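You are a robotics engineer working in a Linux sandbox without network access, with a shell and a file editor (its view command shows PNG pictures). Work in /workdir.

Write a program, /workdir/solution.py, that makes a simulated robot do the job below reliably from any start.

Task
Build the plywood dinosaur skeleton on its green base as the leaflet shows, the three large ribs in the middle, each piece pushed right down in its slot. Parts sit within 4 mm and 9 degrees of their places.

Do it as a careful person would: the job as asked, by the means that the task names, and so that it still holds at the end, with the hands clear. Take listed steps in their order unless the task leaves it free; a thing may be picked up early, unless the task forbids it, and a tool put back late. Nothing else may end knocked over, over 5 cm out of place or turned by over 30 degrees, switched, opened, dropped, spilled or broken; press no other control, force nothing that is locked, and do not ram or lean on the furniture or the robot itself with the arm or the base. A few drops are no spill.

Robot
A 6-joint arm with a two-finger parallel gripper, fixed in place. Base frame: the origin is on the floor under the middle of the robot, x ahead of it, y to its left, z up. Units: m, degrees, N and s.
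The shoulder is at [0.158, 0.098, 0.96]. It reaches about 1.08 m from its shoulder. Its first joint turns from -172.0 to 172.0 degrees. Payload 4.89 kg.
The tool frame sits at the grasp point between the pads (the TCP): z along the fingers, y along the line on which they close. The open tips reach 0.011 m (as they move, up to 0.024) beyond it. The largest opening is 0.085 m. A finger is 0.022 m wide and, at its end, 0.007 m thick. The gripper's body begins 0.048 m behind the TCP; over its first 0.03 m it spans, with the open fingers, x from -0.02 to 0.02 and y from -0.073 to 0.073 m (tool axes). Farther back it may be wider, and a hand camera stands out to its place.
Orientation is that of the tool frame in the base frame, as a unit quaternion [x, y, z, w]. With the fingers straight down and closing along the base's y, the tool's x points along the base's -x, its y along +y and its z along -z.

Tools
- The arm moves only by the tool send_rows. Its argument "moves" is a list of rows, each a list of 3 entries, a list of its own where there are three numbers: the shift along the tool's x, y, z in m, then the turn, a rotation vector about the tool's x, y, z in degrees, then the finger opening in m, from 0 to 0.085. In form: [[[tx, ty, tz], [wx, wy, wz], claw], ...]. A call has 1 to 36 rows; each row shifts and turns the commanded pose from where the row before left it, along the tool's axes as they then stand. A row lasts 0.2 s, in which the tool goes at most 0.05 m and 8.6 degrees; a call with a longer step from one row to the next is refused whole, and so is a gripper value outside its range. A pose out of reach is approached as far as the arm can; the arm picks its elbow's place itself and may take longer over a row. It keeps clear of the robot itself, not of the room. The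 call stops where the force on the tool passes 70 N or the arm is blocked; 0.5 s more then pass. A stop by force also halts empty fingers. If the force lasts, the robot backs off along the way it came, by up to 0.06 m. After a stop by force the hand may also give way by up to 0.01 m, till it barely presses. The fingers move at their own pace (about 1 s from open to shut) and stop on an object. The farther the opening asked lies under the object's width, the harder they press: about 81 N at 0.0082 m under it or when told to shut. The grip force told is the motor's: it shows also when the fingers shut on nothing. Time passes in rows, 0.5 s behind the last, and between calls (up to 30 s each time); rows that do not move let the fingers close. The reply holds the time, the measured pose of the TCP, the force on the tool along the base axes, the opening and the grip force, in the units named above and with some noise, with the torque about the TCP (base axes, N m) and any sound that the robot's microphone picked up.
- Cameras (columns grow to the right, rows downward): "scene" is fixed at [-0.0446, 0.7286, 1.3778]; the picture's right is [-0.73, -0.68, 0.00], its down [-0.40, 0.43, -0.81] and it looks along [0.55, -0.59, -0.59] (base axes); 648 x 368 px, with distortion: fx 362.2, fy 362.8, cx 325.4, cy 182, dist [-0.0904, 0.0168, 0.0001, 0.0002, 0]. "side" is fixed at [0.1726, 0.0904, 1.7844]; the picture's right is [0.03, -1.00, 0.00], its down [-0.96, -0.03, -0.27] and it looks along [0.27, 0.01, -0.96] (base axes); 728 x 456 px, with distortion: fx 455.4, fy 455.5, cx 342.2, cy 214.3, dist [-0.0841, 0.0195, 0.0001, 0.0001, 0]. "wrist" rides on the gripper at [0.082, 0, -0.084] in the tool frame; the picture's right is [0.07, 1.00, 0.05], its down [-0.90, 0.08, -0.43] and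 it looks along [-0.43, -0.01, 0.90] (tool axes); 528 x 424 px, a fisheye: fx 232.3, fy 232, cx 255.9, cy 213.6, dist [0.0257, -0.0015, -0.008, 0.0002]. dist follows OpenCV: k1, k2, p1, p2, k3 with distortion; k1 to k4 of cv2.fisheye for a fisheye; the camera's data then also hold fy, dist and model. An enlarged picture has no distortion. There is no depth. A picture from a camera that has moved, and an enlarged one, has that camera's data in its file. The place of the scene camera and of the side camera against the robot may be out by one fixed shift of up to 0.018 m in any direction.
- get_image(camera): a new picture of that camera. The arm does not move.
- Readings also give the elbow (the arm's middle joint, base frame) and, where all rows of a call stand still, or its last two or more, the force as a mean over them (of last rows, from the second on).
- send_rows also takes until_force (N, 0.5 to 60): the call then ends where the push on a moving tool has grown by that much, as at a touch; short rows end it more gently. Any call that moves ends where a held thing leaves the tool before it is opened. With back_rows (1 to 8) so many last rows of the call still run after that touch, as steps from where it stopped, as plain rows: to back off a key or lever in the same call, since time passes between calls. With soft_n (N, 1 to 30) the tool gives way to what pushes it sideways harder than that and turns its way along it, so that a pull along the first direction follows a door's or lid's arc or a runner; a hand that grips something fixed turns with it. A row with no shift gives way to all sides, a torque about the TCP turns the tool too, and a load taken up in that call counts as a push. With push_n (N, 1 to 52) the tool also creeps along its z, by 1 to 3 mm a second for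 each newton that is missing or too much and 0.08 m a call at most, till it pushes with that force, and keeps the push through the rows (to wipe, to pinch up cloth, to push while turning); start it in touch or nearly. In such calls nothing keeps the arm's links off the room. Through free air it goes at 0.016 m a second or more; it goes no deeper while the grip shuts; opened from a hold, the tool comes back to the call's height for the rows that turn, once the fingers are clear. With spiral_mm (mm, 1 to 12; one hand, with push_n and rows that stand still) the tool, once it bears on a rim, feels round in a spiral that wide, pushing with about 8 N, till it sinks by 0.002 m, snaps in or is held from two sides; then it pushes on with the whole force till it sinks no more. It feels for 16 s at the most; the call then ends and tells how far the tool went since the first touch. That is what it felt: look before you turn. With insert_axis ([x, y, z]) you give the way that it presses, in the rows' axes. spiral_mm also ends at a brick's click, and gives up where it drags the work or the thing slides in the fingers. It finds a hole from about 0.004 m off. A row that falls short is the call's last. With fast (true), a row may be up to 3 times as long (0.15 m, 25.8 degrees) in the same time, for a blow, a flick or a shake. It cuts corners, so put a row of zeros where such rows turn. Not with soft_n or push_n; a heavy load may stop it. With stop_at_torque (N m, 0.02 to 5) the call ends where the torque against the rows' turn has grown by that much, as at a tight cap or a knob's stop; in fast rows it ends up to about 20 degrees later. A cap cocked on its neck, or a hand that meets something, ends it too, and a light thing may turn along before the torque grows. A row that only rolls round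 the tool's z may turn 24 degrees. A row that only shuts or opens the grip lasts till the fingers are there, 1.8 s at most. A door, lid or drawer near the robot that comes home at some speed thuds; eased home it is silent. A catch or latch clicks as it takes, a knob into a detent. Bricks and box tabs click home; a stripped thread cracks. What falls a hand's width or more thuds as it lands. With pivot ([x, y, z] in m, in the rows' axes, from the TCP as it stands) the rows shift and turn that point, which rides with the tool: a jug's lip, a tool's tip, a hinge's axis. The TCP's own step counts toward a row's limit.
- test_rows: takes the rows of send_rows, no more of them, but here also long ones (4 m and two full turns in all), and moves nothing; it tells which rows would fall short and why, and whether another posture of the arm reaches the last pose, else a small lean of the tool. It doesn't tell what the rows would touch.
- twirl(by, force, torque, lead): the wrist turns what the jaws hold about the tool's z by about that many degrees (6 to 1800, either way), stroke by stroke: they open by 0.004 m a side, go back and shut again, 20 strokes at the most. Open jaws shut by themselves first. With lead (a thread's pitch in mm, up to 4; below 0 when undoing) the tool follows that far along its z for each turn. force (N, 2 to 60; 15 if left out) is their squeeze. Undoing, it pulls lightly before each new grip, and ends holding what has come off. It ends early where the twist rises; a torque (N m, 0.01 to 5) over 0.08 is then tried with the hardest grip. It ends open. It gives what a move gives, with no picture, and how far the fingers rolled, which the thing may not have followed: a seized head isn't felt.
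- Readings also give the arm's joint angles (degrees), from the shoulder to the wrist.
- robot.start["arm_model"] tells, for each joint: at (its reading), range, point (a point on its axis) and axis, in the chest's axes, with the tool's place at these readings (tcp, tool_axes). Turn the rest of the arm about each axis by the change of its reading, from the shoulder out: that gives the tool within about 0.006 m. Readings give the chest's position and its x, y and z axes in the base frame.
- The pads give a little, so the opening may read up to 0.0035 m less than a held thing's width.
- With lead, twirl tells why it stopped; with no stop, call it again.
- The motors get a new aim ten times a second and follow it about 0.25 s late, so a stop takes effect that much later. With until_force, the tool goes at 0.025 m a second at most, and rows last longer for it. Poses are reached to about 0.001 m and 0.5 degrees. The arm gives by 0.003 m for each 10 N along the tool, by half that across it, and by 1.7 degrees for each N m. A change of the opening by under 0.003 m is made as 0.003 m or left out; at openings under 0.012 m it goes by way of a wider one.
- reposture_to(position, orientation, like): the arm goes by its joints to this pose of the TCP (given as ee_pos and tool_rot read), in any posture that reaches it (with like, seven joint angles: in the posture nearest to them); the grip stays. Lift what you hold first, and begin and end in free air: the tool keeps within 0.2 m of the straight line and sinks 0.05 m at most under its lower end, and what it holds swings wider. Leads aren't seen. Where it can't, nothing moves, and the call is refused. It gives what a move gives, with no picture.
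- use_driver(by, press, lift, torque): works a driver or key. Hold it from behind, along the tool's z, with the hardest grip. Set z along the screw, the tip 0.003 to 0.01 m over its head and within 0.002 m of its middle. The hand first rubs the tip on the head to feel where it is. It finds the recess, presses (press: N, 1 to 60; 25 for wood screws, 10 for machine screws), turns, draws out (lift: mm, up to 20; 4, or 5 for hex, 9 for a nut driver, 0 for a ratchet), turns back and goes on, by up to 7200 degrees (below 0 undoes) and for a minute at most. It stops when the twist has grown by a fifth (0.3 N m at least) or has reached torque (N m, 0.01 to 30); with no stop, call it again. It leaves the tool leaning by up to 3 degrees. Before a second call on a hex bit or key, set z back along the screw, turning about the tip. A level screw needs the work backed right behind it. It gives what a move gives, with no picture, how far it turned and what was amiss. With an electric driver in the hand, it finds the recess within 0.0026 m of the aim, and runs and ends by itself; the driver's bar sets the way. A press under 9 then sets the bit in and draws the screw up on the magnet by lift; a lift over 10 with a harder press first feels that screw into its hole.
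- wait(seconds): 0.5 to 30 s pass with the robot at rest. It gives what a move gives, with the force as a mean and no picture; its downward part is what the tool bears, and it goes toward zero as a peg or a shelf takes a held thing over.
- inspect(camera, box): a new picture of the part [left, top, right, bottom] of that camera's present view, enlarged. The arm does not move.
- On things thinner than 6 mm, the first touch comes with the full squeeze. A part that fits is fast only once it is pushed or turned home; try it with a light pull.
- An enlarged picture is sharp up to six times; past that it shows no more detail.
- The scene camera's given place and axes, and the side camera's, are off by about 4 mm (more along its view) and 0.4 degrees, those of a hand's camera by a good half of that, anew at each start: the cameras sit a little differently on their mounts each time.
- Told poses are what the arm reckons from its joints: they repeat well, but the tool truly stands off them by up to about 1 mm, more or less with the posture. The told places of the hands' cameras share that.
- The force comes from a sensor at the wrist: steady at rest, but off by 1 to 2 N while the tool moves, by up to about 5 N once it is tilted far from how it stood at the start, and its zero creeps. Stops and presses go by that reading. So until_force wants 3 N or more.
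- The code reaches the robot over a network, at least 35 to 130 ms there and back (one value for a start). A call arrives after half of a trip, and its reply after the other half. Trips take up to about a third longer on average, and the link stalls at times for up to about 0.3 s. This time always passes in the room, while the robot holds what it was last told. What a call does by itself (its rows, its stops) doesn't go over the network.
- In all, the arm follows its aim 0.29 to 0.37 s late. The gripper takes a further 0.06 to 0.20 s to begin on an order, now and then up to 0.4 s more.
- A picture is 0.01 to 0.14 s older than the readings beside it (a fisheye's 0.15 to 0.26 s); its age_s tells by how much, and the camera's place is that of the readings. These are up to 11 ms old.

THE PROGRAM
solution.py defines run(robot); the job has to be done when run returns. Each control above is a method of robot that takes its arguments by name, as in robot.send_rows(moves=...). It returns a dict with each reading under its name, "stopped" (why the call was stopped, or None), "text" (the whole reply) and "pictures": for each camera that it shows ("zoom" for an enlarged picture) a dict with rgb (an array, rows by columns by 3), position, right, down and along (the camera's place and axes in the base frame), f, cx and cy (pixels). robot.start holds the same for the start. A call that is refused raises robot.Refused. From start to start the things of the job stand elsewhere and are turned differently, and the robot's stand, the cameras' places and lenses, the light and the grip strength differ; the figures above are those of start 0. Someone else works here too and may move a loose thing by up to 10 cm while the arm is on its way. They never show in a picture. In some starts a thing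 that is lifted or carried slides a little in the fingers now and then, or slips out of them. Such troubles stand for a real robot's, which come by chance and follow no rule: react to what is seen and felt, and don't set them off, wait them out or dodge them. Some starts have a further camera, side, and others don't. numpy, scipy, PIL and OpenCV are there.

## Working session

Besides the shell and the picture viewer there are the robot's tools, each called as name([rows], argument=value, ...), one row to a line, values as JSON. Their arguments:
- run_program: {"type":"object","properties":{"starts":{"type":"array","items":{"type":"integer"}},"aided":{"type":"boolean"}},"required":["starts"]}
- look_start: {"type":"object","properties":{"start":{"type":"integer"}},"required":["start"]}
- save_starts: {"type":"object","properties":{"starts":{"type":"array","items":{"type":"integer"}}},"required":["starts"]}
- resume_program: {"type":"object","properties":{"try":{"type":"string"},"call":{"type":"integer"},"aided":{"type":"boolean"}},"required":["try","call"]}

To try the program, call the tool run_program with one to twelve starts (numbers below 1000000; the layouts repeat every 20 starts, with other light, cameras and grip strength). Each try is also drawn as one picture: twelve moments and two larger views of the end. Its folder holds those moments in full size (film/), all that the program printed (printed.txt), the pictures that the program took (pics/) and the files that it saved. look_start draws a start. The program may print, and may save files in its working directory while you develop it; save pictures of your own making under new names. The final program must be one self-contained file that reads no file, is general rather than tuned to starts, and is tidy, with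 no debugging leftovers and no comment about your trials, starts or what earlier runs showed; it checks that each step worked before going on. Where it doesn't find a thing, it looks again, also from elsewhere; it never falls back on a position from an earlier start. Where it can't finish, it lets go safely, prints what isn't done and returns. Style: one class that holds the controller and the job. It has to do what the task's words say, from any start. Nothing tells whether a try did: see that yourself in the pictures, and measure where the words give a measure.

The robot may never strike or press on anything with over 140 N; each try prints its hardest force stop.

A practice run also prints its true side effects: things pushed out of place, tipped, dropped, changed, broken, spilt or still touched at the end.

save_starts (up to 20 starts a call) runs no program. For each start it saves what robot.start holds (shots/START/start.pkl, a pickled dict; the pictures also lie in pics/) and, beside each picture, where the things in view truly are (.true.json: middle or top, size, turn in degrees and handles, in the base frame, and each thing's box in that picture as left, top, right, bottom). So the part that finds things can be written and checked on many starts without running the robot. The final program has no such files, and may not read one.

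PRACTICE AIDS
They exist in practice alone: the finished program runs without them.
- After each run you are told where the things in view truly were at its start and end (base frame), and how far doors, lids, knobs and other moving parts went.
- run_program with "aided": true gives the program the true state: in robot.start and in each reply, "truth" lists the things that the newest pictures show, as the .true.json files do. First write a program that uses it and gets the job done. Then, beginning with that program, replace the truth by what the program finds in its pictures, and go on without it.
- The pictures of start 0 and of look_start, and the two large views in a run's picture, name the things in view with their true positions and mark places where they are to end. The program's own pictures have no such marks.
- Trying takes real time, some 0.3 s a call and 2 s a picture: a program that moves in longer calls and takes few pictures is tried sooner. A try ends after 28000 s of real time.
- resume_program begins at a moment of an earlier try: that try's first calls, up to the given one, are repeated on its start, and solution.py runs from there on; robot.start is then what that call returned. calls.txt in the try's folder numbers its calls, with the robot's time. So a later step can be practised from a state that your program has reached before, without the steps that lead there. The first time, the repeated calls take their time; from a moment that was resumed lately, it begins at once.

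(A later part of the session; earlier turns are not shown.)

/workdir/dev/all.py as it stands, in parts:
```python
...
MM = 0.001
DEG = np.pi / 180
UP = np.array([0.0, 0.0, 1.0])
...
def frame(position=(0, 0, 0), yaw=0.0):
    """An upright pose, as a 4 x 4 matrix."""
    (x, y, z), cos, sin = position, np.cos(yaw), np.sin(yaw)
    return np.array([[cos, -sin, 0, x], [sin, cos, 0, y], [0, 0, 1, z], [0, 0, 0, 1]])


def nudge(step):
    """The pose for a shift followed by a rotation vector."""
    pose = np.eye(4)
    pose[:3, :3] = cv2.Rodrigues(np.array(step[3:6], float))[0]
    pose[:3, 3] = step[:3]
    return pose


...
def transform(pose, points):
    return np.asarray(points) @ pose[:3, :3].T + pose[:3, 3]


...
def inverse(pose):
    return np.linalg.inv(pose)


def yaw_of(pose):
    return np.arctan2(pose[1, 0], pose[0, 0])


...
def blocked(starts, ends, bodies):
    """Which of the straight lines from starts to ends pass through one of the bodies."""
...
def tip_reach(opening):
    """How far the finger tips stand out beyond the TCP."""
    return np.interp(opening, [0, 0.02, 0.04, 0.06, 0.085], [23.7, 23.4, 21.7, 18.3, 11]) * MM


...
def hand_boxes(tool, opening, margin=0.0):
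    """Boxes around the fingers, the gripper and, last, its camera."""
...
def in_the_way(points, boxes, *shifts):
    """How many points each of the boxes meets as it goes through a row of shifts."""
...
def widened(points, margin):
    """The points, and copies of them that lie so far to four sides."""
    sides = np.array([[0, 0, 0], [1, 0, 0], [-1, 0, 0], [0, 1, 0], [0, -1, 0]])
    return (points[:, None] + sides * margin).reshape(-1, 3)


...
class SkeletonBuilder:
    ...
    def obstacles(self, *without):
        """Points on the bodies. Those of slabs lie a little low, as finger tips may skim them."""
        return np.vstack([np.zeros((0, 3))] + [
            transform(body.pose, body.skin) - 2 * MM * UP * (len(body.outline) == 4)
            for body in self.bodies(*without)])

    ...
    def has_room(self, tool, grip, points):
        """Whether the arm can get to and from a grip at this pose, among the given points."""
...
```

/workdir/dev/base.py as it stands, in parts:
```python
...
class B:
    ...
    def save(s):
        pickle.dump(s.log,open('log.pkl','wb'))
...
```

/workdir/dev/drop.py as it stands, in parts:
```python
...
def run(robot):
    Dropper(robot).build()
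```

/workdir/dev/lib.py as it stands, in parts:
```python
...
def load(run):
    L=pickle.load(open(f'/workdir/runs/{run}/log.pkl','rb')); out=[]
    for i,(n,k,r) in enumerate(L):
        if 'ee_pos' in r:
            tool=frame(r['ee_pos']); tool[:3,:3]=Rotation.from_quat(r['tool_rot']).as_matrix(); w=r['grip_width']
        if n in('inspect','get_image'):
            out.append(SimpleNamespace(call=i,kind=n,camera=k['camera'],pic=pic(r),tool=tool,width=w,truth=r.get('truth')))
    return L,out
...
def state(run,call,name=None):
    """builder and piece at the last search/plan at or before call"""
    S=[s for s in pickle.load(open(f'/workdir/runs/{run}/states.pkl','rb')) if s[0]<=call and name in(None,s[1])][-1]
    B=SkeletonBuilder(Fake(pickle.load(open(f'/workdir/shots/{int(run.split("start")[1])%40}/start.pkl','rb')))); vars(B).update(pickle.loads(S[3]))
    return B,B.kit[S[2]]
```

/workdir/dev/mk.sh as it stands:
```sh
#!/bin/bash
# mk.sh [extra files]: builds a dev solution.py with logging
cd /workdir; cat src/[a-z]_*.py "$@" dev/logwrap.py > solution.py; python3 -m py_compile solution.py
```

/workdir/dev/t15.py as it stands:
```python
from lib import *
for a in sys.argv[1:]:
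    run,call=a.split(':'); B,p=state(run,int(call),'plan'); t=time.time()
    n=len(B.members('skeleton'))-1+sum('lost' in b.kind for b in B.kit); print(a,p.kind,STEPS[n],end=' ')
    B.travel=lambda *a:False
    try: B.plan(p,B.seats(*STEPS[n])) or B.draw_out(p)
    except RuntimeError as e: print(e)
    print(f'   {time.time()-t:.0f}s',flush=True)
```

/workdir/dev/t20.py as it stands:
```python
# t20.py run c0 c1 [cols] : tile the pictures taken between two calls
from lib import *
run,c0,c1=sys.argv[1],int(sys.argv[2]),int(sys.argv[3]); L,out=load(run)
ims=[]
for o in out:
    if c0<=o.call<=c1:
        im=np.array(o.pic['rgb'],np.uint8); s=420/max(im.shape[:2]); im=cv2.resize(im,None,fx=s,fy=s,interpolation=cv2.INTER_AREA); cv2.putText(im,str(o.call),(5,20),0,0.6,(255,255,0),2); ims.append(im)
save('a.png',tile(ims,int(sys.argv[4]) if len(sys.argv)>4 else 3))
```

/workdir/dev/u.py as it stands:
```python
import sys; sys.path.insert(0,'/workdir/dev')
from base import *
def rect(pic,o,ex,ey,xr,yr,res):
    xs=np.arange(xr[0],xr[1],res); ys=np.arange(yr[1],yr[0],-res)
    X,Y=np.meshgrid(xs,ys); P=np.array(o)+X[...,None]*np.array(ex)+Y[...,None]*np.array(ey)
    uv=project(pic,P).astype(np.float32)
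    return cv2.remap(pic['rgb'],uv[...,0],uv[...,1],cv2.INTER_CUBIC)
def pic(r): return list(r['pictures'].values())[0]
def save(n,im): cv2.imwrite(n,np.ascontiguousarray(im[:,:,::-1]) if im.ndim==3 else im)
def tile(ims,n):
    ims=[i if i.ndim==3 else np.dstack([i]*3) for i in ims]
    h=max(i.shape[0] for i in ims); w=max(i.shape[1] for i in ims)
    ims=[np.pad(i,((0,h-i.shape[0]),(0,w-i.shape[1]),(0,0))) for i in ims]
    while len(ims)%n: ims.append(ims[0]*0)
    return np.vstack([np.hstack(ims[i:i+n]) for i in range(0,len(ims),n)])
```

```bash
cd /workdir/dev && sed -n 114,141p ../runs/024_start7/dbg.txt | cut -c1-200; python3 - <<'E'
from lib import *
L,out=load('024_start7')
for i in range(205,325):
    n,k,r=L[i]
    if n=='test_rows': continue
    t=[(t['name'],t['centre'],t['yaw'],t.get('tilt')) for t in r.get('truth') or [] if 'base' in t['name']]
    if 'ee_pos' in r: print(i,n[:5],len(k.get('moves',[])),r['time'],r['ee_pos'],r['force'],r['grip_width'],(r['stopped'] or '')[:50],t)
    else: print(i,n,t)
E
python3 t20.py 024_start7 212 310
```

```text
DROPPED 9 211
   fit base 4 0.9039 <0.0 -0.0 0.1 | -0.0 0.0 -0.0>
   fit rib holder 8 0.9375 <-0.3 -0.0 -0.0 | 0.0 0.0 0.0>
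   fit backbone holder 3 0.6007 <0.2 0.4 -0.0 | -0.0 -0.0 -0.1>
   fit backbone holder 3 0.5955 <0.2 0.4 0.0 | -0.0 -0.0 -0.1>
   fit backbone holder 3 0.6007 <0.2 0.4 -0.0 | -0.0 -0.0 -0.1>
   cloud 477 [0.535, 0.406, 0.765] 1013 [0.536, 0.408, 0.772]
   poses large rib 1.157 [0.92]
FOUND large rib 0.9199 <559.0 438.7 812.4 | 135.7 67.5 -51.0>
      truth [-0.178, -0.268, 0.857] 138 137.8
  plan flat w6 at[37 23] l3/45 f1.6 c24
  shut 0.0065 0.006319 [-0.1, -0.2, 0.1] <-0.3 0.2 -0.4 | 0.2 0.1 0.2> lean 3.366 twist 23.44 -23.1
  way out [25.0, 43.301, 0.0]
   held 0.7945
   slid <0.0 -0.2 -0.1 | -0.0 -0.0 -0.0>
      truth [0.367, 0.195, 0.648] 122 121.7
   held 0.8889
   slid <-0.0 0.2 0.3 | -0.0 0.1 0.0>
      truth [0.709, -0.19, 0.23] 122 121.7
   miss [-0.778, 0.585, -0.0]
   miss [0.222, 0.185, -0.0]
  in (0, 0) <-0.0 0.2 -0.3 | -0.0 0.4 -0.0> [-0.4, 0.7, 0.3]
   pushed 0.8172 0.7849
   fit rib holder 8 0.8824 <0.2 -0.3 0.0 | -0.0 0.0 0.0>
   cloud 571 [0.752, 0.441, 0.743] 797 [0.751, 0.438, 0.743]
   poses large rib 1.196 [0.95]
FOUND large rib 0.9497 <730.4 388.2 737.1 | 22.6 115.0 115.3>
      truth [-0.152, -1.239, 0.584] 90 89.85
205 inspect [('skeleton base', [0.419, 0.501, 0.741], -39.0, 0)]
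206 send_ 8 376.2 [0.637, 0.3044, 0.8836] [-0.2, -0.3, 0.1] 0.0239  [('skeleton base', [0.419, 0.501, 0.741], -39.0, 0)]
207 send_ 10 378.9 [0.6377, 0.3039, 0.8481] [-0.1, -0.3, 0.0] 0.0239  [('skeleton base', [0.419, 0.501, 0.741], -39.0, 0)]
208 send_ 2 380.8 [0.6377, 0.3039, 0.8482] [-0.4, -0.1, 0.2] 0.0148  [('skeleton base', [0.419, 0.501, 0.741], -39.0, 0)]
209 send_ 5 382.5 [0.6373, 0.3039, 0.8787] [-0.2, 0.1, -0.7] 0.0148  [('skeleton base', [0.419, 0.501, 0.741], -39.0, 0)]
210 send_ 12 385.7 [0.4593, 0.4624, 0.9959] [0.1, -0.5, -0.2] 0.0353  [('skeleton base', [0.419, 0.501, 0.741], -39.0, 0)]
211 send_ 16 390.4 [0.4546, 0.5016, 0.8992] [-0.2, -0.3, -0.1] 0.0851  [('skeleton base', [0.419, 0.501, 0.741], -39.0, 0)]
212 get_image [('skeleton base', [0.419, 0.501, 0.741], -39.0, 0)]
213 send_ 20 395.2 [0.4274, 0.4382, 0.8989] [-0.3, 0.1, -0.4] 0.0851  [('skeleton base', [0.419, 0.501, 0.741], -39.0, 0)]
214 get_image [('skeleton base', [0.419, 0.501, 0.741], -39.0, 0)]
215 send_ 20 400.1 [0.4957, 0.4464, 0.8993] [-0.9, -0.1, -0.1] 0.0851  [('skeleton base', [0.419, 0.501, 0.741], -39.0, 0)]
216 get_image [('skeleton base', [0.419, 0.501, 0.741], -39.0, 0)]
217 send_ 8 404.6 [0.5691, 0.3847, 0.8997] [-0.7, 0.3, -0.5] 0.0851  [('skeleton base', [0.419, 0.501, 0.741], -39.0, 0)]
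218 inspect [('skeleton base', [0.419, 0.501, 0.741], -39.0, 0)]
219 send_ 20 409.4 [0.5, 0.3872, 0.8996] [0.0, 0.0, 0.2] 0.0851  [('skeleton base', [0.419, 0.501, 0.741], -39.0, 0)]
220 inspect [('skeleton base', [0.419, 0.501, 0.741], -39.0, 0)]
221 send_ 20 414.2 [0.5366, 0.446, 0.8995] [-0.5, -0.1, -0.7] 0.0851  [('skeleton base', [0.419, 0.501, 0.741], -39.0, 0)]
222 inspect [('skeleton base', [0.419, 0.501, 0.741], -39.0, 0)]
304 send_ 25 442.7 [0.5647, 0.4472, 0.8195] [-0.3, -0.3, 0.1] 0.0156  [('skeleton base', [0.419, 0.501, 0.741], -39.0, 0)]
305 send_ 10 445.4 [0.5665, 0.4479, 0.7851] [-0.1, -0.1, 0.2] 0.0156  [('skeleton base', [0.419, 0.501, 0.741], -39.0, 0)]
306 send_ 2 447.5 [0.5665, 0.4478, 0.7851] [-0.1, -0.2, 0.1] 0.0065  [('skeleton base', [0.419, 0.501, 0.741], -39.0, 0)]
307 send_ 10 450.9 [0.5921, 0.491, 0.8145] [-0.1, -0.3, -0.3] 0.0065  [('skeleton base', [0.432, 0.521, 0.741], -32.0, 0)]
308 send_ 31 457.9 [0.7141, 0.4108, 0.9446] [-0.5, -0.2, -1.5] 0.0065  []
309 inspect []
310 send_ 7 460.2 [0.7269, 0.4125, 0.7822] [-0.4, -0.2, -0.7] 0.0065  [('skeleton base', [0.432, 0.521, 0.741], -32.0, 0)]
311 inspect [('skeleton base', [0.432, 0.521, 0.741], -32.0, 0)]
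312 send_ 3 461.6 [0.727, 0.4123, 0.7752] [-0.3, -0.1, -1.4] 0.0065  [('skeleton base', [0.432, 0.521, 0.741], -32.0, 0)]
313 send_ 3 462.9 [0.726, 0.4127, 0.7753] [-0.6, -0.1, -1.4] 0.0065  [('skeleton base', [0.432, 0.521, 0.741], -32.0, 0)]
314 inspect [('skeleton base', [0.432, 0.521, 0.741], -32.0, 0)]
315 send_ 6 464.5 [0.7265, 0.4126, 0.772] [-0.4, 0.7, 0.3] 0.0065 stopped in row 4: the force on the tool changed by [('skeleton base', [0.432, 0.521, 0.741], -32.0, 0)]
316 inspect [('skeleton base', [0.432, 0.521, 0.741], -32.0, 0)]
317 inspect [('skeleton base', [0.432, 0.521, 0.741], -32.0, 0)]
318 send_ 2 466.8 [0.7256, 0.4132, 0.7715] [-0.5, -0.5, -1.3] 0.0137  [('skeleton base', [0.432, 0.521, 0.741], -32.0, 0)]
319 send_ 3 468.7 [0.7458, 0.4018, 0.7966] [-0.6, 0.2, -1.4] 0.0156  [('skeleton base', [0.432, 0.521, 0.741], -32.0, 0)]
320 send_ 15 472.5 [0.746, 0.4977, 0.9386] [0.0, -0.2, 0.1] 0.0847  []
321 get_image []
322 send_ 21 477.5 [0.7059, 0.4404, 0.9094] [-0.3, 0.0, 0.0] 0.0847  []
323 get_image []
324 send_ 20 482.4 [0.7753, 0.4339, 0.8989] [-0.5, -0.4, -0.1] 0.0847  []
```

View /workdir/dev/a.png

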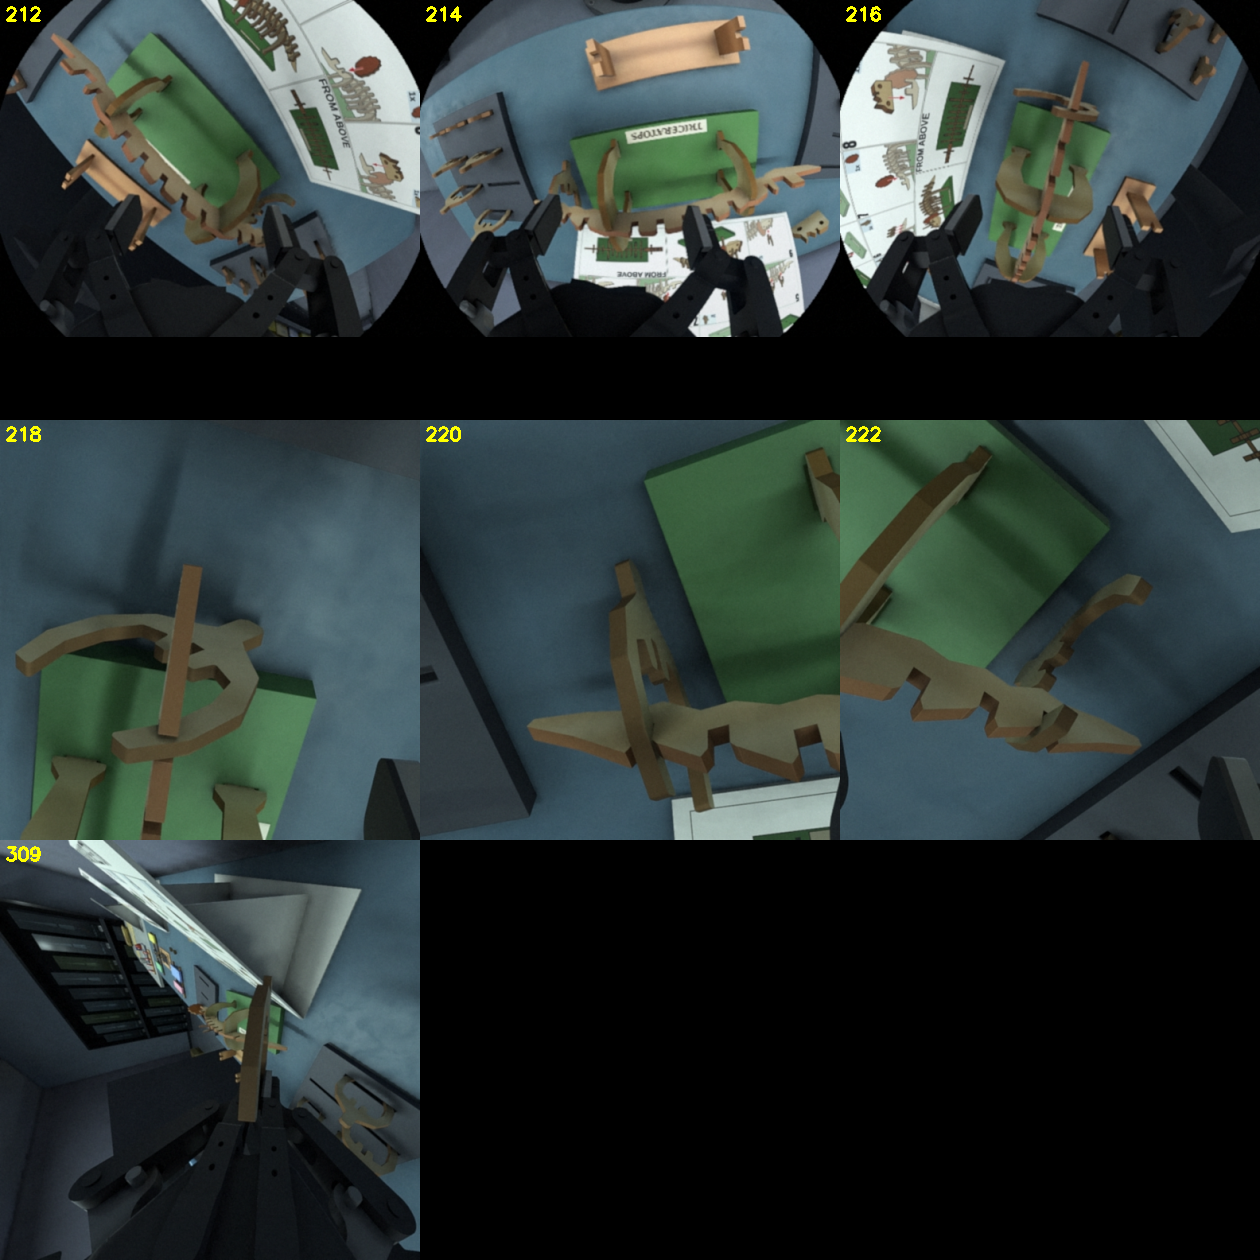

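```bash
cd /workdir/dev && python3 - <<'E'
from lib import *
ims=[]
for run,c0,c1 in(('024_start7',826,842),('024_start10',880,900)):
    L,out=load(run)
    sel=[o for o in out if c0<=o.call<=c1]
    sel=sel[-3:] if run.endswith('7') else sel[:6]
    for o in sel:
        im=np.array(o.pic['rgb'],np.uint8); s=420/max(im.shape[:2]); im=cv2.resize(im,None,fx=s,fy=s,interpolation=cv2.INTER_AREA); cv2.putText(im,str(o.call),(5,20),0,0.6,(255,255,0),2); ims.append(im)
save('a.png',tile(ims,3))
E
sed -n 375,396p ../runs/024_start10/dbg.txt | cut -c1-200; sed -n 350,366p ../runs/024_start7/dbg.txt | cut -c1-200
```

```text
DROPPED 6 880
   fit base 10 0.9632 <-0.4 0.2 -0.1 | -0.0 -0.0 0.2>
   fit backbone holder 3 0.7907 <-0.1 0.4 -0.0 | -0.0 0.0 -0.6>
   fit backbone holder 3 0.7991 <-0.1 0.5 -0.0 | -0.0 0.0 -0.6>
   fit rib holder 2 0.9877 <0.1 0.1 -0.0 | -0.0 -0.0 0.0>
   fit rib holder 2 0.9864 <0.0 0.1 -0.0 | -0.0 -0.0 -0.0>
   fit base 10 0.9586 <-0.4 -0.4 -0.1 | 0.0 -0.0 -0.1>
   fit base 10 0.9668 <0.8 -0.2 -0.1 | 0.0 0.0 0.1>
   fit backbone holder 3 0.7984 <0.1 -0.2 -0.0 | -0.0 -0.0 0.6>
   fit backbone holder 3 0.7817 <0.1 -0.1 -0.0 | -0.0 -0.0 0.7>
   fit skull 1 0.9434 <-0.0 0.1 -0.0 | -0.0 -0.0 0.1>
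   fit leg holder 3 0.9896 <-0.4 0.4 -0.1 | -0.0 -0.0 0.1>
   cloud 3664 [-0.296, 0.914, 0.775] 6261 [-0.3, 0.92, 0.777]
   poses tail bone 3.377 [0.147, 0.155, 0.163, 0.167, 0.148, 0.163, 0.159, 0.173, 0.173, 0.17, 0.202]
   cloud 119 [-0.158, 1.031, 0.758] 260 [-0.157, 1.031, 0.759]
   poses tail bone 0.8057 [0.325, 0.385]
   cloud 24 [-0.184, 0.956, 0.757] 68 [-0.184, 0.956, 0.757]
   poses tail bone 0.5891 [0.329, 0.334, 0.268, 0.314, 0.318, 0.241, 0.277, 0.289, 0.284, 0.316, 0.288, 0.3]
   cloud 99 [-0.227, 0.999, 0.851] 212 [-0.215, 1.011, 0.85]
   poses tail bone 0.9683 [0.331, 0.321, 0.367, 0.333, 0.259, 0.305, 0.29, 0.342, 0.341, 0.306, 0.36, 0.286]
FAILED the tail bone was not found 940
STEP tail bone 1358 940
DROPPED 8 818
   fit base 9 0.8977 <0.5 -0.0 -0.1 | 0.0 0.0 0.2>
   fit rib holder 3 0.9155 <-0.1 -0.3 -0.0 | -0.0 -0.0 0.0>
   fit backbone holder 3 0.7333 <-1.9 -0.4 -0.0 | -0.0 -0.0 0.1>
   fit backbone holder 3 0.719 <-1.9 -0.3 0.0 | -0.0 -0.0 0.2>
   fit base 9 0.8709 <-0.1 0.5 0.0 | 0.0 0.0 0.0>
   fit rib holder 3 0.9593 <-0.3 0.1 0.0 | -0.0 -0.0 -0.0>
   fit base 9 0.891 <-0.0 -0.2 -0.1 | 0.0 -0.0 -0.0>
   fit backbone holder 3 0.6495 <0.4 0.7 -0.0 | -0.0 -0.0 0.1>
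   fit backbone holder 3 0.6777 <0.4 0.7 0.0 | -0.0 -0.0 0.1>
   fit backbone holder 3 0.6495 <0.4 0.7 -0.0 | -0.0 -0.0 0.1>
   cloud 38 [0.493, 0.539, 0.759] 169 [0.495, 0.545, 0.763]
   poses tail bone 1.672 [0.898, 0.898, 0.898, 0.898, 0.898, 0.678, 0.898, 0.706, 0.717, 0.459, 0.459]
FOUND tail bone 0.8984 <468.7 531.9 754.3 | -75.8 58.5 -59.0>
      truth [0.471, 1.235, -0.3] 90 90.12
FAILED the tail bone cannot be reached where it lies 842
STEP tail bone 1216 842
```

View /workdir/dev/a.png

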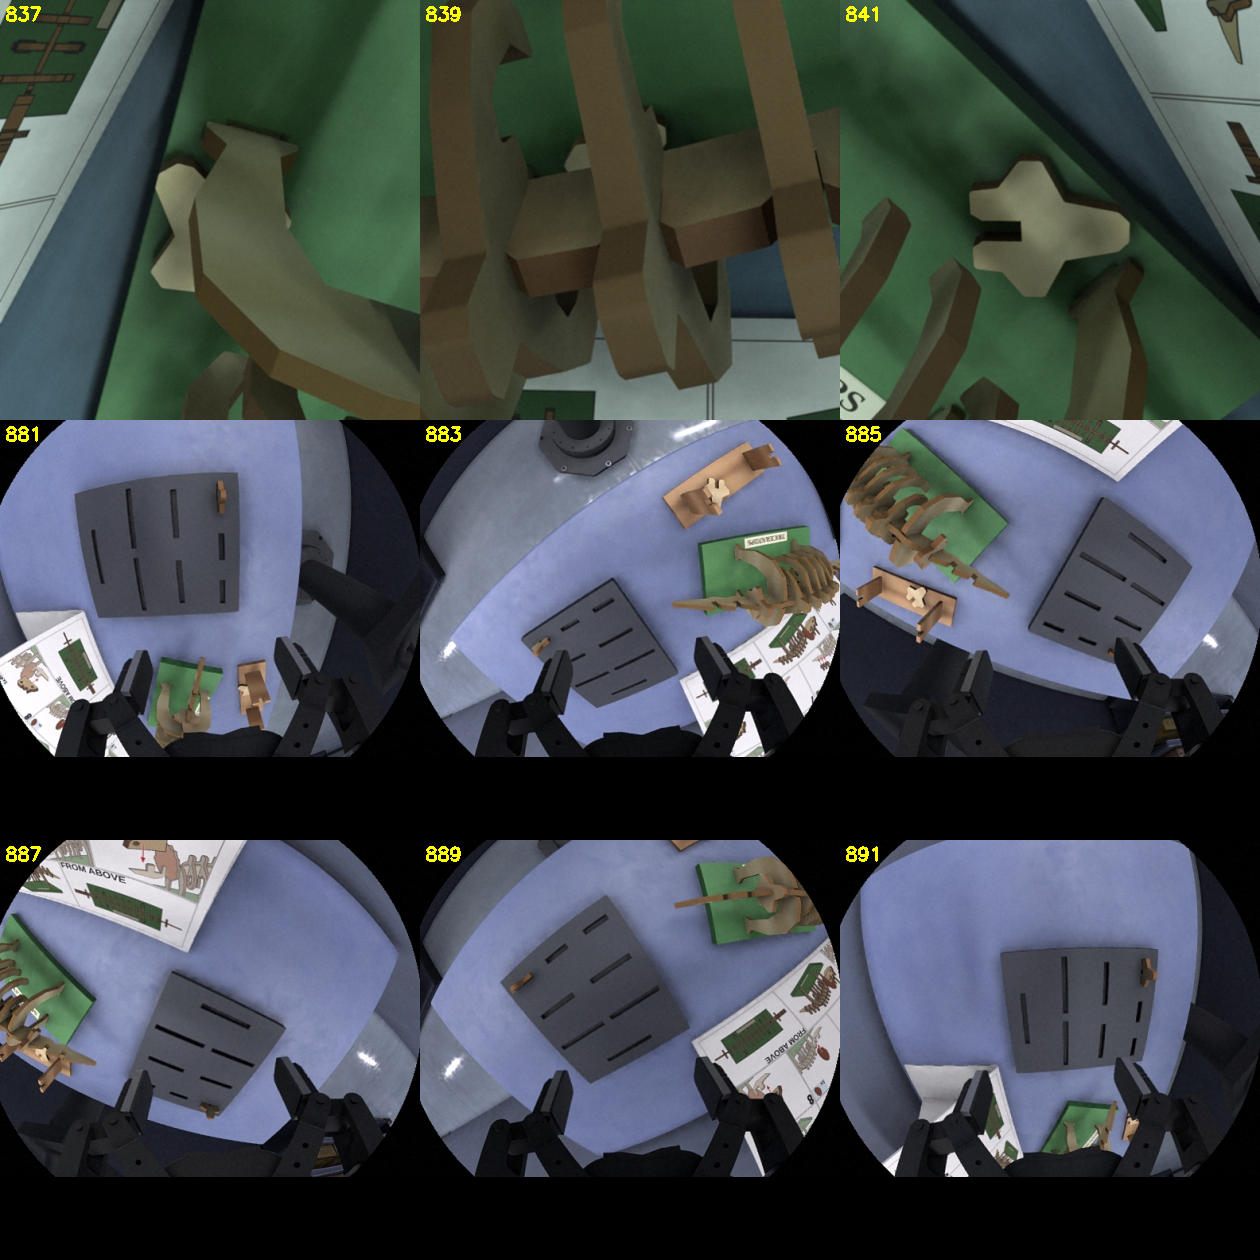

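```bash
cd /workdir/dev && cat > t28.py <<'E'
from lib import *
B,p=state('024_start7',306,'plan'); L,out=load('024_start7')
B.reading=L[306][2]
points0=B.obstacles(p); points0=points0[points0[:,2]>B.site[2,3]+20*B.mm]
boxes=[p,*hand_boxes(B.tool,B.reading['grip_width'])]
print('base yaw',yaw_of(B.base.pose)/DEG)
for far in (12,25,50,80):
    for a in range(0,360,30):
        s=np.array([far*np.cos(a*DEG),far*np.sin(a*DEG),0])*MM
        print(far,a,[int(x) for x in in_the_way(points0,boxes,3*MM*UP,s,UP)][:3],sum(in_the_way(points0,boxes,3*MM*UP,s,UP)),sum(in_the_way(widened(points0,3*MM),boxes,3*MM*UP,s,UP)),end=' | ')
    print()
E
python3 t28.py; python3 t15.py 024_start7:842
```

```text
base yaw 141.45431487129542
12 0 [109, 0, 0] 109 609 | 12 30 [104, 0, 0] 104 544 | 12 60 [91, 0, 0] 91 394 | 12 90 [112, 0, 0] 112 586 | 12 120 [129, 0, 0] 230 1015 | 12 150 [124, 0, 0] 279 1284 | 12 180 [112, 0, 0] 179 998 | 12 210 [94, 0, 0] 94 455 | 12 240 [81, 0, 0] 81 420 | 12 270 [95, 0, 0] 95 506 | 12 300 [116, 0, 0] 116 565 | 12 330 [105, 0, 0] 105 590 | 
25 0 [169, 0, 0] 169 859 | 25 30 [137, 0, 0] 137 739 | 25 60 [84, 0, 0] 84 397 | 25 90 [176, 0, 0] 256 1285 | 25 120 [183, 0, 0] 407 2052 | 25 150 [166, 0, 0] 509 2563 | 25 180 [157, 0, 0] 631 3121 | 25 210 [103, 0, 0] 270 1796 | 25 240 [80, 0, 0] 279 1359 | 25 270 [94, 0, 0] 94 509 | 25 300 [110, 0, 0] 110 547 | 25 330 [122, 0, 0] 122 667 | 
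50 0 [254, 0, 0] 254 1279 | 50 30 [106, 0, 0] 106 575 | 50 60 [73, 0, 0] 73 364 | 50 90 [125, 0, 0] 223 1110 | 50 120 [283, 0, 0] 599 2926 | 50 150 [267, 0, 0] 1345 6544 | 50 180 [196, 0, 0] 2491 12625 | 50 210 [116, 97, 102] 2925 14390 | 50 240 [92, 92, 102] 1569 7913 | 50 270 [79, 34, 27] 956 4644 | 50 300 [86, 0, 0] 86 447 | 50 330 [94, 0, 0] 94 504 | 
80 0 [237, 0, 0] 237 1197 | 80 30 [112, 7, 4] 170 902 | 80 60 [79, 4, 4] 142 705 | 80 90 [125, 1, 0] 247 1239 | 80 120 [384, 0, 0] 973 5134 | 80 150 [1287, 369, 143] 3361 16415 | 80 180 [176, 88, 188] 5428 27211 | 80 210 [54, 0, 0] 2707 13515 | 80 240 [28, 0, 0] 1137 5650 | 80 270 [92, 104, 64] 1166 5831 | 80 300 [54, 0, 0] 128 726 | 80 330 [76, 0, 0] 76 430 | 
024_start7:842 tail bone ('tail bone', -94, 87, 90) the tail bone cannot be reached where it lies
   23s
```

```bash
cd /workdir/dev && sed -i 's/s=np.array(\[far\*np.cos(a\*DEG),far\*np.sin(a\*DEG),0\])\*MM/s=B.base.pose[:3,:3]@np.array([far*np.cos(a*DEG),far*np.sin(a*DEG),0])*MM/' t28.py && python3 t28.py; cat > t29.py <<'E'
from lib import *
B,p=state('024_start7',842,'plan')
points=B.obstacles(p); own=transform(p.pose,p.skin)
print('piece in base',transform(inverse(B.base.pose),own).min(0)*1000,transform(inverse(B.base.pose),own).max(0)*1000)
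print('leaflet in base',transform(inverse(B.base.pose)@B.leaflet.pose,np.insert(B.leaflet.outline,1,0,axis=1))*1000, yaw_of(inverse(B.base.pose)@B.leaflet.pose)/DEG)
_, spaced = np.unique(np.round(own / (7 * MM)), axis=0, return_index=True)
t=time.time()
for top in own[spaced][~blocked(own[spaced] + MM * UP, own[spaced] + UP, [p])]:
  if abs(transform(inverse(B.base.pose),top)[1])>0.05:
    ok=[]
    for yaw, lean in product(range(0, 360, 15), (-40,-25,-12,0,12, 25,37, 50)):
        tool = (frame(top, yaw * DEG) @ nudge([0, 0, 0, 0, (180 - lean) * DEG, 0]) @ frame([-10 * MM * np.sign(lean), 0, -tip_reach(0)]))
        g=SimpleNamespace(width=0.,opening=0.)
        if B.has_room(tool,g,points): ok.append((yaw,lean))
    print((transform(inverse(B.base.pose),top)*1000).round(),ok)
print(time.time()-t)
E
python3 t29.py
```

```text
base yaw 141.45431487129542
12 0 [125, 0, 0] 268 1249 | 12 30 [125, 0, 0] 273 1124 | 12 60 [90, 0, 0] 90 493 | 12 90 [65, 0, 0] 65 371 | 12 120 [87, 0, 0] 87 502 | 12 150 [104, 0, 0] 104 550 | 12 180 [104, 0, 0] 104 571 | 12 210 [122, 0, 0] 122 614 | 12 240 [103, 0, 0] 103 569 | 12 270 [75, 0, 0] 75 429 | 12 300 [108, 0, 0] 108 513 | 12 330 [127, 0, 0] 208 938 | 
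25 0 [167, 0, 0] 455 2310 | 25 30 [170, 0, 0] 614 3013 | 25 60 [131, 0, 0] 395 2163 | 25 90 [67, 0, 0] 300 1406 | 25 120 [88, 0, 0] 88 648 | 25 150 [95, 0, 0] 95 537 | 25 180 [112, 0, 0] 112 596 | 25 210 [155, 0, 0] 155 826 | 25 240 [158, 0, 0] 158 808 | 25 270 [84, 0, 0] 84 463 | 25 300 [157, 0, 0] 196 974 | 25 330 [192, 0, 0] 391 1931 | 
50 0 [280, 0, 0] 1054 5211 | 50 30 [210, 0, 0] 1844 9095 | 50 60 [125, 102, 41] 3052 15197 | 50 90 [62, 108, 84] 1738 8511 | 50 120 [91, 61, 44] 1222 6113 | 50 150 [77, 0, 0] 176 873 | 50 180 [78, 0, 0] 78 413 | 50 210 [254, 0, 0] 254 1290 | 50 240 [132, 0, 0] 132 702 | 50 270 [60, 0, 0] 61 318 | 50 300 [119, 0, 0] 162 814 | 50 330 [238, 0, 0] 456 2256 | 
80 0 [1320, 228, 112] 2818 13279 | 80 30 [211, 193, 122] 5290 26249 | 80 60 [68, 0, 0] 3380 17498 | 80 90 [22, 0, 0] 1154 5838 | 80 120 [68, 60, 34] 1247 6252 | 80 150 [49, 0, 1] 346 1819 | 80 180 [66, 0, 0] 66 358 | 80 210 [252, 0, 0] 252 1287 | 80 240 [135, 10, 3] 166 873 | 80 270 [65, 3, 4] 140 705 | 80 300 [121, 4, 0] 181 903 | 80 330 [153, 0, 0] 614 3069 | 
piece in base [-60.51984075 -63.08404417  17.47159986] [-16.71467842 -18.75406243  24.1212017 ]
leaflet in base [[  12.59929753  -99.52102108   -0.0212127 ]
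 [ -35.25073114 -291.03371882    0.12494178]
 [ -19.07893092 -225.60339447  268.87505905]] -104.0283180121212
[-21. -51.  24.] []
[-20. -54.  24.] []
[-27. -57.  24.] []
[-25. -58.  24.] []
[-38. -54.  24.] []
[-35. -55.  24.] []
[-44. -51.  24.] []
[-43. -57.  24.] []
[-51. -53.  24.] []
[-49. -61.  24.] []
[-59. -52.  18.] []
[-59. -52.  24.] []
[-61. -54.  18.] []
[-60. -54.  24.] []
[-57. -62.  24.] []
3.607171058654785
```

```bash
cd /workdir && sed -i 's/^DROP = .*/DROP = lambda n, kind: True/' dev/drop.py && dev/mk.sh dev/drop.py
```

```text
(no output)
```

run_program(starts=[3,15,1,8,12,9], aided=true)

```text
start 3: the program ran to its end; ended at 1592 s after 844 calls; force stops 0; side effects: dn skull was dropped, not set down; picture: runs/025_start3/film.png
truly, at the start (base frame, m): small leg frame middle [0.251, 0.544, 0.791], turned 121.0 degrees; large leg frame middle [0.3, 0.573, 0.796], turned 121.0 degrees; large rib middle [0.693, 0.092, 0.785], turned 137.0 degrees; large rib middle [0.76, 0.03, 0.785], turned 137.0 degrees; large rib middle [0.765, 0.103, 0.785], turned 137.0 degrees; small rib middle [0.654, 0.05, 0.776], turned 137.0 degrees; small rib middle [0.721, -0.012, 0.776], turned 137.0 degrees; tail bone middle [0.603, 0.02, 0.76], turned 137.0 degrees; tail bone middle [0.649, -0.022, 0.76], turned 137.0 degrees; tail bone middle [0.695, -0.065, 0.76], turned 137.0 degrees; neck frill middle [0.202, 0.514, 0.777], turned 121.0 degrees; horn piece middle [0.183, 0.435, 0.766], turned 121.0 degrees; dinosaur skull middle [0.226, 0.333, 0.756], turned -133.0 degrees; dinosaur backbone middle [0.377, 0.114, 0.782], turned -47.0 degrees; backbone holder middle [0.376, 0.115, 0.773], turned -47.0 degrees; rib holder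 middle [0.707, 0.04, 0.741], turned -43.0 degrees
truly, at the end (base frame, m): small leg frame middle [0.358, 0.308, 0.79], turned -113.0 degrees; large leg frame middle [0.473, 0.258, 0.795], turned -114.0 degrees; large rib middle [0.396, 0.292, 0.827], turned -113.0 degrees; large rib middle [0.415, 0.283, 0.83], turned -113.0 degrees; large rib middle [0.435, 0.275, 0.831], turned 66.0 degrees; small rib middle [0.377, 0.3, 0.832], turned 67.0 degrees; small rib middle [0.454, 0.267, 0.839], turned 66.0 degrees; tail bone middle [0.497, 0.248, 0.837], turned 66.0 degrees; tail bone middle [0.518, 0.238, 0.826], turned 67.0 degrees; tail bone middle [0.539, 0.229, 0.815], turned -113.0 degrees; neck frill middle [0.335, 0.318, 0.845], turned 66.0 degrees; horn piece middle [0.182, 0.435, 0.766], turned 121.0 degrees; dinosaur skull middle [0.702, 0.252, 0.756], turned -139.0 degrees; dinosaur backbone middle [0.416, 0.283, 0.82], turned -23.0 degrees; knurled nut middle [-0.045, 0.845, 0.74], turned 135.0 degrees; sample pad middle [-0.143, 0.789, 0.75], turned -45.0 degrees
The small leg frame slipped out of the fingers.
The large leg frame slipped out of the fingers.
The backbone slipped out of the fingers.
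The large rib slipped out of the fingers.
The large rib slipped out of the fingers.
The large rib slipped out of the fingers.
The small rib slipped out of the fingers.
The small rib slipped out of the fingers.
The tail bone slipped out of the fingers.
The tail bone slipped out of the fingers.
The tail bone slipped out of the fingers.
The neck frill slipped out of the fingers.
The skull slipped out of the fingers.
FAILED 13 the skull was not found
Stopped: the skull was not found. Not put in: skull, horn piece.

start 15: the program ran to its end; ended at 347 s after 228 calls; force stops 0; side effects: none; picture: runs/025_start15/film.png
truly, at the start (base frame, m): small leg frame middle [0.058, 0.798, 0.814], turned 141.0 degrees; large leg frame middle [0.098, 0.848, 0.82], turned 141.0 degrees; large rib middle [0.557, 0.373, 0.808], turned 157.0 degrees; large rib middle [0.652, 0.332, 0.808], turned 157.0 degrees; large rib middle [0.63, 0.412, 0.808], turned 157.0 degrees; small rib middle [0.532, 0.314, 0.797], turned 157.0 degrees; small rib middle [0.626, 0.273, 0.797], turned 157.0 degrees; tail bone middle [0.489, 0.263, 0.779], turned 157.0 degrees; tail bone middle [0.554, 0.235, 0.779], turned 157.0 degrees; tail bone middle [0.619, 0.206, 0.779], turned 157.0 degrees; neck frill middle [0.017, 0.748, 0.799], turned 141.0 degrees; horn piece middle [0.028, 0.656, 0.786], turned 141.0 degrees; dinosaur skull middle [0.251, 0.815, 0.775], turned 91.0 degrees; dinosaur backbone middle [0.252, 0.463, 0.804], turned -41.0 degrees; backbone holder middle [0.252, 0.463, 0.794], turned -41.0 degrees; rib holder middle [0.592, 0.323, 0.758], turned -23.0 degrees
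truly, at the end (base frame, m): small leg frame middle [0.304, 0.649, 0.813], turned 37.0 degrees; large leg frame middle [0.253, 1.029, 0.804], turned -93.0 degrees; large rib middle [0.557, 0.373, 0.808], turned 157.0 degrees; large rib middle [0.652, 0.332, 0.808], turned 157.0 degrees; large rib middle [0.63, 0.412, 0.808], turned 157.0 degrees; small rib middle [0.532, 0.314, 0.797], turned 157.0 degrees; small rib middle [0.626, 0.273, 0.797], turned 157.0 degrees; tail bone middle [0.489, 0.263, 0.779], turned 157.0 degrees; tail bone middle [0.554, 0.235, 0.779], turned 157.0 degrees; tail bone middle [0.619, 0.206, 0.779], turned 157.0 degrees; neck frill middle [0.017, 0.748, 0.799], turned 141.0 degrees; horn piece middle [0.028, 0.656, 0.786], turned 141.0 degrees; dinosaur skull middle [0.217, 0.918, 0.775], turned 90.0 degrees; dinosaur backbone middle [0.252, 0.463, 0.804], turned -41.0 degrees; rib holder middle [0.592, 0.323, 0.758], turned -23.0 degrees
The small leg frame slipped out of the fingers.
The large leg frame slipped out of the fingers.
FAILED 2 the large leg frame was not found
Stopped: the large leg frame was not found. Not put in: large leg frame, backbone, large rib, large rib, large rib, small rib, small rib, tail bone, tail bone, tail bone, neck frill, skull, horn piece.

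start 1: the program ran to its end; ended at 1521 s after 777 calls; force stops 0; side effects: none; picture: runs/025_start1/film.png
truly, at the start (base frame, m): small leg frame middle [0.195, 0.69, 0.792], turned 135.0 degrees; large leg frame middle [0.235, 0.73, 0.797], turned 135.0 degrees; large rib middle [0.639, 0.294, 0.786], turned 115.0 degrees; large rib middle [0.676, 0.213, 0.786], turned 115.0 degrees; large rib middle [0.708, 0.277, 0.786], turned 115.0 degrees; small rib middle [0.588, 0.271, 0.777], turned 115.0 degrees; small rib middle [0.626, 0.19, 0.777], turned 115.0 degrees; tail bone middle [0.531, 0.263, 0.762], turned 115.0 degrees; tail bone middle [0.556, 0.207, 0.762], turned 115.0 degrees; tail bone middle [0.582, 0.151, 0.762], turned 115.0 degrees; neck frill middle [0.156, 0.65, 0.779], turned 135.0 degrees; horn piece middle [0.158, 0.57, 0.768], turned 135.0 degrees; dinosaur skull middle [0.285, 0.853, 0.758], turned -60.0 degrees; dinosaur backbone middle [0.325, 0.374, 0.783], turned -53.0 degrees; leg holder middle [0.176, 0.67, 0.743], turned -45.0 degrees; backbone holder middle [0.324, 0.374, 0.774], turned -53.0 degrees
truly, at the end (base frame, m): small leg frame middle [0.403, 0.539, 0.791], turned -142.0 degrees; large leg frame middle [0.479, 0.443, 0.796], turned -142.0 degrees; large rib middle [0.428, 0.507, 0.827], turned -142.0 degrees; large rib middle [0.441, 0.491, 0.83], turned 38.0 degrees; large rib middle [0.454, 0.475, 0.831], turned -142.0 degrees; small rib middle [0.416, 0.523, 0.832], turned -142.0 degrees; small rib middle [0.496, 0.408, 0.753], turned 87.0 degrees; tail bone middle [0.45, 0.504, 0.771], turned 116.0 degrees; tail bone middle [0.509, 0.404, 0.827], turned -142.0 degrees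; tail bone middle [0.522, 0.387, 0.816], turned 38.0 degrees; neck frill middle [0.388, 0.558, 0.845], turned 38.0 degrees; horn piece middle [0.36, 0.594, 0.863], turned -142.0 degrees; dinosaur skull middle [0.355, 0.601, 0.835], turned -52.0 degrees; dinosaur backbone middle [0.442, 0.49, 0.82], turned -52.0 degrees; leaflet middle [0.532, 0.67, 0.865], turned -48.0 degrees; skeleton base middle [0.441, 0.491, 0.743], turned -52.0 degrees
The small leg frame slipped out of the fingers.
The large leg frame slipped out of the fingers.
The backbone slipped out of the fingers.
The large rib slipped out of the fingers.
The large rib slipped out of the fingers.
The large rib slipped out of the fingers.
The small rib slipped out of the fingers.
The small rib slipped out of the fingers.
FAILED 8 the small rib cannot be reached where it lies
The tail bone slipped out of the fingers.
FAILED 9 the tail bone cannot be reached where it lies
The tail bone slipped out of the fingers.
The tail bone slipped out of the fingers.
The neck frill slipped out of the fingers.
The skull slipped out of the fingers.
The horn piece slipped out of the fingers.

start 8: the program ran to its end; ended at 659 s after 394 calls; force stops 0; side effects: none; picture: runs/025_start8/film.png
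truly, at the start (base frame, m): small leg frame middle [0.381, 0.687, 0.795], turned 114.0 degrees; large leg frame middle [0.437, 0.713, 0.8], turned 114.0 degrees; large rib middle [0.745, 0.096, 0.788], turned 130.0 degrees; large rib middle [0.809, 0.021, 0.788], turned 130.0 degrees; large rib middle [0.824, 0.098, 0.788], turned 130.0 degrees; small rib middle [0.698, 0.056, 0.778], turned 130.0 degrees; small rib middle [0.762, -0.019, 0.778], turned 130.0 degrees; tail bone middle [0.639, 0.031, 0.761], turned 130.0 degrees; tail bone middle [0.683, -0.021, 0.761], turned 130.0 degrees; tail bone middle [0.727, -0.073, 0.761], turned 130.0 degrees; neck frill middle [0.325, 0.662, 0.78], turned 114.0 degrees; horn piece middle [0.295, 0.579, 0.768], turned 114.0 degrees; dinosaur skull middle [0.515, 0.566, 0.757], turned -85.0 degrees; dinosaur backbone middle [0.398, 0.323, 0.785], turned -47.0 degrees
truly, at the end (base frame, m): small leg frame middle [0.514, 0.387, 0.794], turned -132.0 degrees; large leg frame middle [0.616, 0.297, 0.799], turned -132.0 degrees; large rib middle [0.745, 0.096, 0.788], turned 130.0 degrees; large rib middle [0.809, 0.021, 0.788], turned 130.0 degrees; large rib middle [0.824, 0.098, 0.788], turned 130.0 degrees; small rib middle [0.698, 0.056, 0.778], turned 130.0 degrees; small rib middle [0.762, -0.019, 0.778], turned 130.0 degrees; tail bone middle [0.639, 0.031, 0.761], turned 130.0 degrees; tail bone middle [0.683, -0.021, 0.761], turned 130.0 degrees; tail bone middle [0.727, -0.073, 0.761], turned 130.0 degrees; neck frill middle [0.325, 0.662, 0.78], turned 114.0 degrees; horn piece middle [0.295, 0.579, 0.768], turned 114.0 degrees; dinosaur skull middle [0.515, 0.566, 0.757], turned -85.0 degrees; dinosaur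 backbone middle [0.505, 0.251, 0.741], turned -49.0 degrees; knurled nut middle [0.206, 0.985, 0.74], turned 125.0 degrees; leg holder middle [0.353, 0.675, 0.741], turned -66.0 degrees
The small leg frame slipped out of the fingers.
The large leg frame slipped out of the fingers.
The backbone slipped out of the fingers.
FAILED 3 the backbone was not found
Stopped: the backbone was not found. Not put in: backbone, large rib, large rib, large rib, small rib, small rib, tail bone, tail bone, tail bone, neck frill, skull, horn piece.

start 12: the program ran to its end; ended at 2008 s after 1903 calls; force stops 0; side effects: none; picture: runs/025_start12/film.png
truly, at the start (base frame, m): small leg frame middle [0.183, 0.526, 0.807], turned 143.0 degrees; large leg frame middle [0.217, 0.572, 0.812], turned 143.0 degrees; large rib middle [0.673, 0.181, 0.801], turned 115.0 degrees; large rib middle [0.711, 0.098, 0.801], turned 115.0 degrees; large rib middle [0.744, 0.163, 0.801], turned 115.0 degrees; small rib middle [0.621, 0.157, 0.792], turned 115.0 degrees; small rib middle [0.66, 0.074, 0.792], turned 115.0 degrees; tail bone middle [0.562, 0.149, 0.776], turned 115.0 degrees; tail bone middle [0.589, 0.092, 0.776], turned 115.0 degrees; tail bone middle [0.615, 0.035, 0.776], turned 115.0 degrees; neck frill middle [0.149, 0.481, 0.793], turned 143.0 degrees; horn piece middle [0.162, 0.4, 0.782], turned 143.0 degrees; dinosaur skull middle [0.24, 0.656, 0.772], turned 139.0 degrees; dinosaur backbone middle [0.299, 0.211, 0.798], turned -44.0 degrees; rib holder middle [0.666, 0.128, 0.757], turned -65.0 degrees
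truly, at the end (base frame, m): small leg frame middle [0.359, 0.388, 0.806], turned -147.0 degrees; large leg frame middle [0.427, 0.283, 0.811], turned -147.0 degrees; large rib middle [0.382, 0.353, 0.843], turned -147.0 degrees; large rib middle [0.393, 0.335, 0.846], turned -147.0 degrees; large rib middle [0.405, 0.318, 0.847], turned 33.0 degrees; small rib middle [0.37, 0.371, 0.848], turned -147.0 degrees; small rib middle [0.416, 0.301, 0.855], turned -147.0 degrees; tail bone middle [0.442, 0.261, 0.853], turned 33.0 degrees; tail bone middle [0.454, 0.242, 0.843], turned 33.0 degrees; tail bone middle [0.466, 0.223, 0.831], turned 33.0 degrees; neck frill middle [0.346, 0.409, 0.861], turned 33.0 degrees; horn piece middle [0.162, 0.402, 0.782], turned 143.0 degrees; dinosaur skull middle [0.272, 0.576, 0.785], turned 87.0 degrees; dinosaur backbone middle [0.394, 0.335, 0.836], turned -57.0 degrees; rib holder middle [0.666, 0.127, 0.757], turned -65.0 degrees
The small leg frame slipped out of the fingers.
The large leg frame slipped out of the fingers.
The backbone slipped out of the fingers.
The large rib slipped out of the fingers.
The large rib slipped out of the fingers.
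The large rib slipped out of the fingers.
The small rib slipped out of the fingers.
The small rib slipped out of the fingers.
The tail bone slipped out of the fingers.
The tail bone slipped out of the fingers.
The tail bone slipped out of the fingers.
The neck frill slipped out of the fingers.
The skull slipped out of the fingers.
FAILED 13 the skull was not found
Stopped: the skull was not found. Not put in: skull, horn piece.

start 9: the program ran to its end; ended at 1763 s after 1311 calls; force stops 0; side effects: dn tail0 on the floor; the hand isn't clear of dn skull; picture: runs/025_start9/film.png
truly, at the start (base frame, m): small leg frame middle [0.294, 0.597, 0.806], turned 118.0 degrees; large leg frame middle [0.348, 0.626, 0.811], turned 118.0 degrees; large rib middle [0.651, 0.073, 0.8], turned 154.0 degrees; large rib middle [0.74, 0.03, 0.8], turned 154.0 degrees; large rib middle [0.722, 0.107, 0.8], turned 154.0 degrees; small rib middle [0.625, 0.018, 0.789], turned 154.0 degrees; small rib middle [0.713, -0.025, 0.789], turned 154.0 degrees; tail bone middle [0.582, -0.029, 0.773], turned 154.0 degrees; tail bone middle [0.642, -0.059, 0.773], turned 154.0 degrees; tail bone middle [0.703, -0.088, 0.773], turned 154.0 degrees; neck frill middle [0.24, 0.568, 0.791], turned 118.0 degrees; horn piece middle [0.216, 0.483, 0.779], turned 118.0 degrees; dinosaur skull middle [0.096, 0.677, 0.768], turned -120.0 degrees; dinosaur backbone middle [0.33, 0.256, 0.796], turned -48.0 degrees; skeleton base middle [0.484, 0.33, 0.752], turned -49.0 degrees; backbone holder middle [0.329, 0.257, 0.786], turned -48.0 degrees
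truly, at the end (base frame, m): small leg frame middle [0.44, 0.381, 0.805], turned 41.0 degrees; large leg frame middle [0.528, 0.28, 0.81], turned -139.0 degrees; large rib middle [0.469, 0.347, 0.845], turned 41.0 degrees; large rib middle [0.484, 0.33, 0.848], turned 41.0 degrees; large rib middle [0.499, 0.313, 0.849], turned -138.0 degrees; small rib middle [0.455, 0.364, 0.85], turned 41.0 degrees; small rib middle [0.514, 0.297, 0.858], turned 41.0 degrees; tail bone middle [0.63, 0.402, 0.007], turned 41.0 degrees; tail bone middle [0.564, 0.24, 0.844], turned 42.0 degrees; tail bone middle [0.58, 0.221, 0.832], turned -139.0 degrees; neck frill middle [0.422, 0.401, 0.864], turned 41.0 degrees; horn piece middle [0.216, 0.483, 0.779], turned 118.0 degrees; dinosaur skull middle [0.486, 0.095, 0.768], turned -105.0 degrees; dinosaur backbone middle [0.485, 0.329, 0.837], turned -49.0 degrees; backbone holder middle [0.33, 0.257, 0.786], turned -48.0 degrees; rib holder middle [0.682, 0.024, 0.752], turned -26.0 degrees
The small leg frame slipped out of the fingers.
The large leg frame slipped out of the fingers.
The backbone slipped out of the fingers.
The large rib slipped out of the fingers.
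The large rib slipped out of the fingers.
The large rib slipped out of the fingers.
The small rib slipped out of the fingers.
The small rib slipped out of the fingers.
The tail bone slipped out of the fingers.
FAILED 9 the tail bone was not found
The tail bone slipped out of the fingers.
The tail bone slipped out of the fingers.
The neck frill slipped out of the fingers.
The skull slipped out of the fingers.
FAILED 13 the skull could not be put in its place
Stopped: the skull could not be put in its place. Not put in: skull, horn piece.
```

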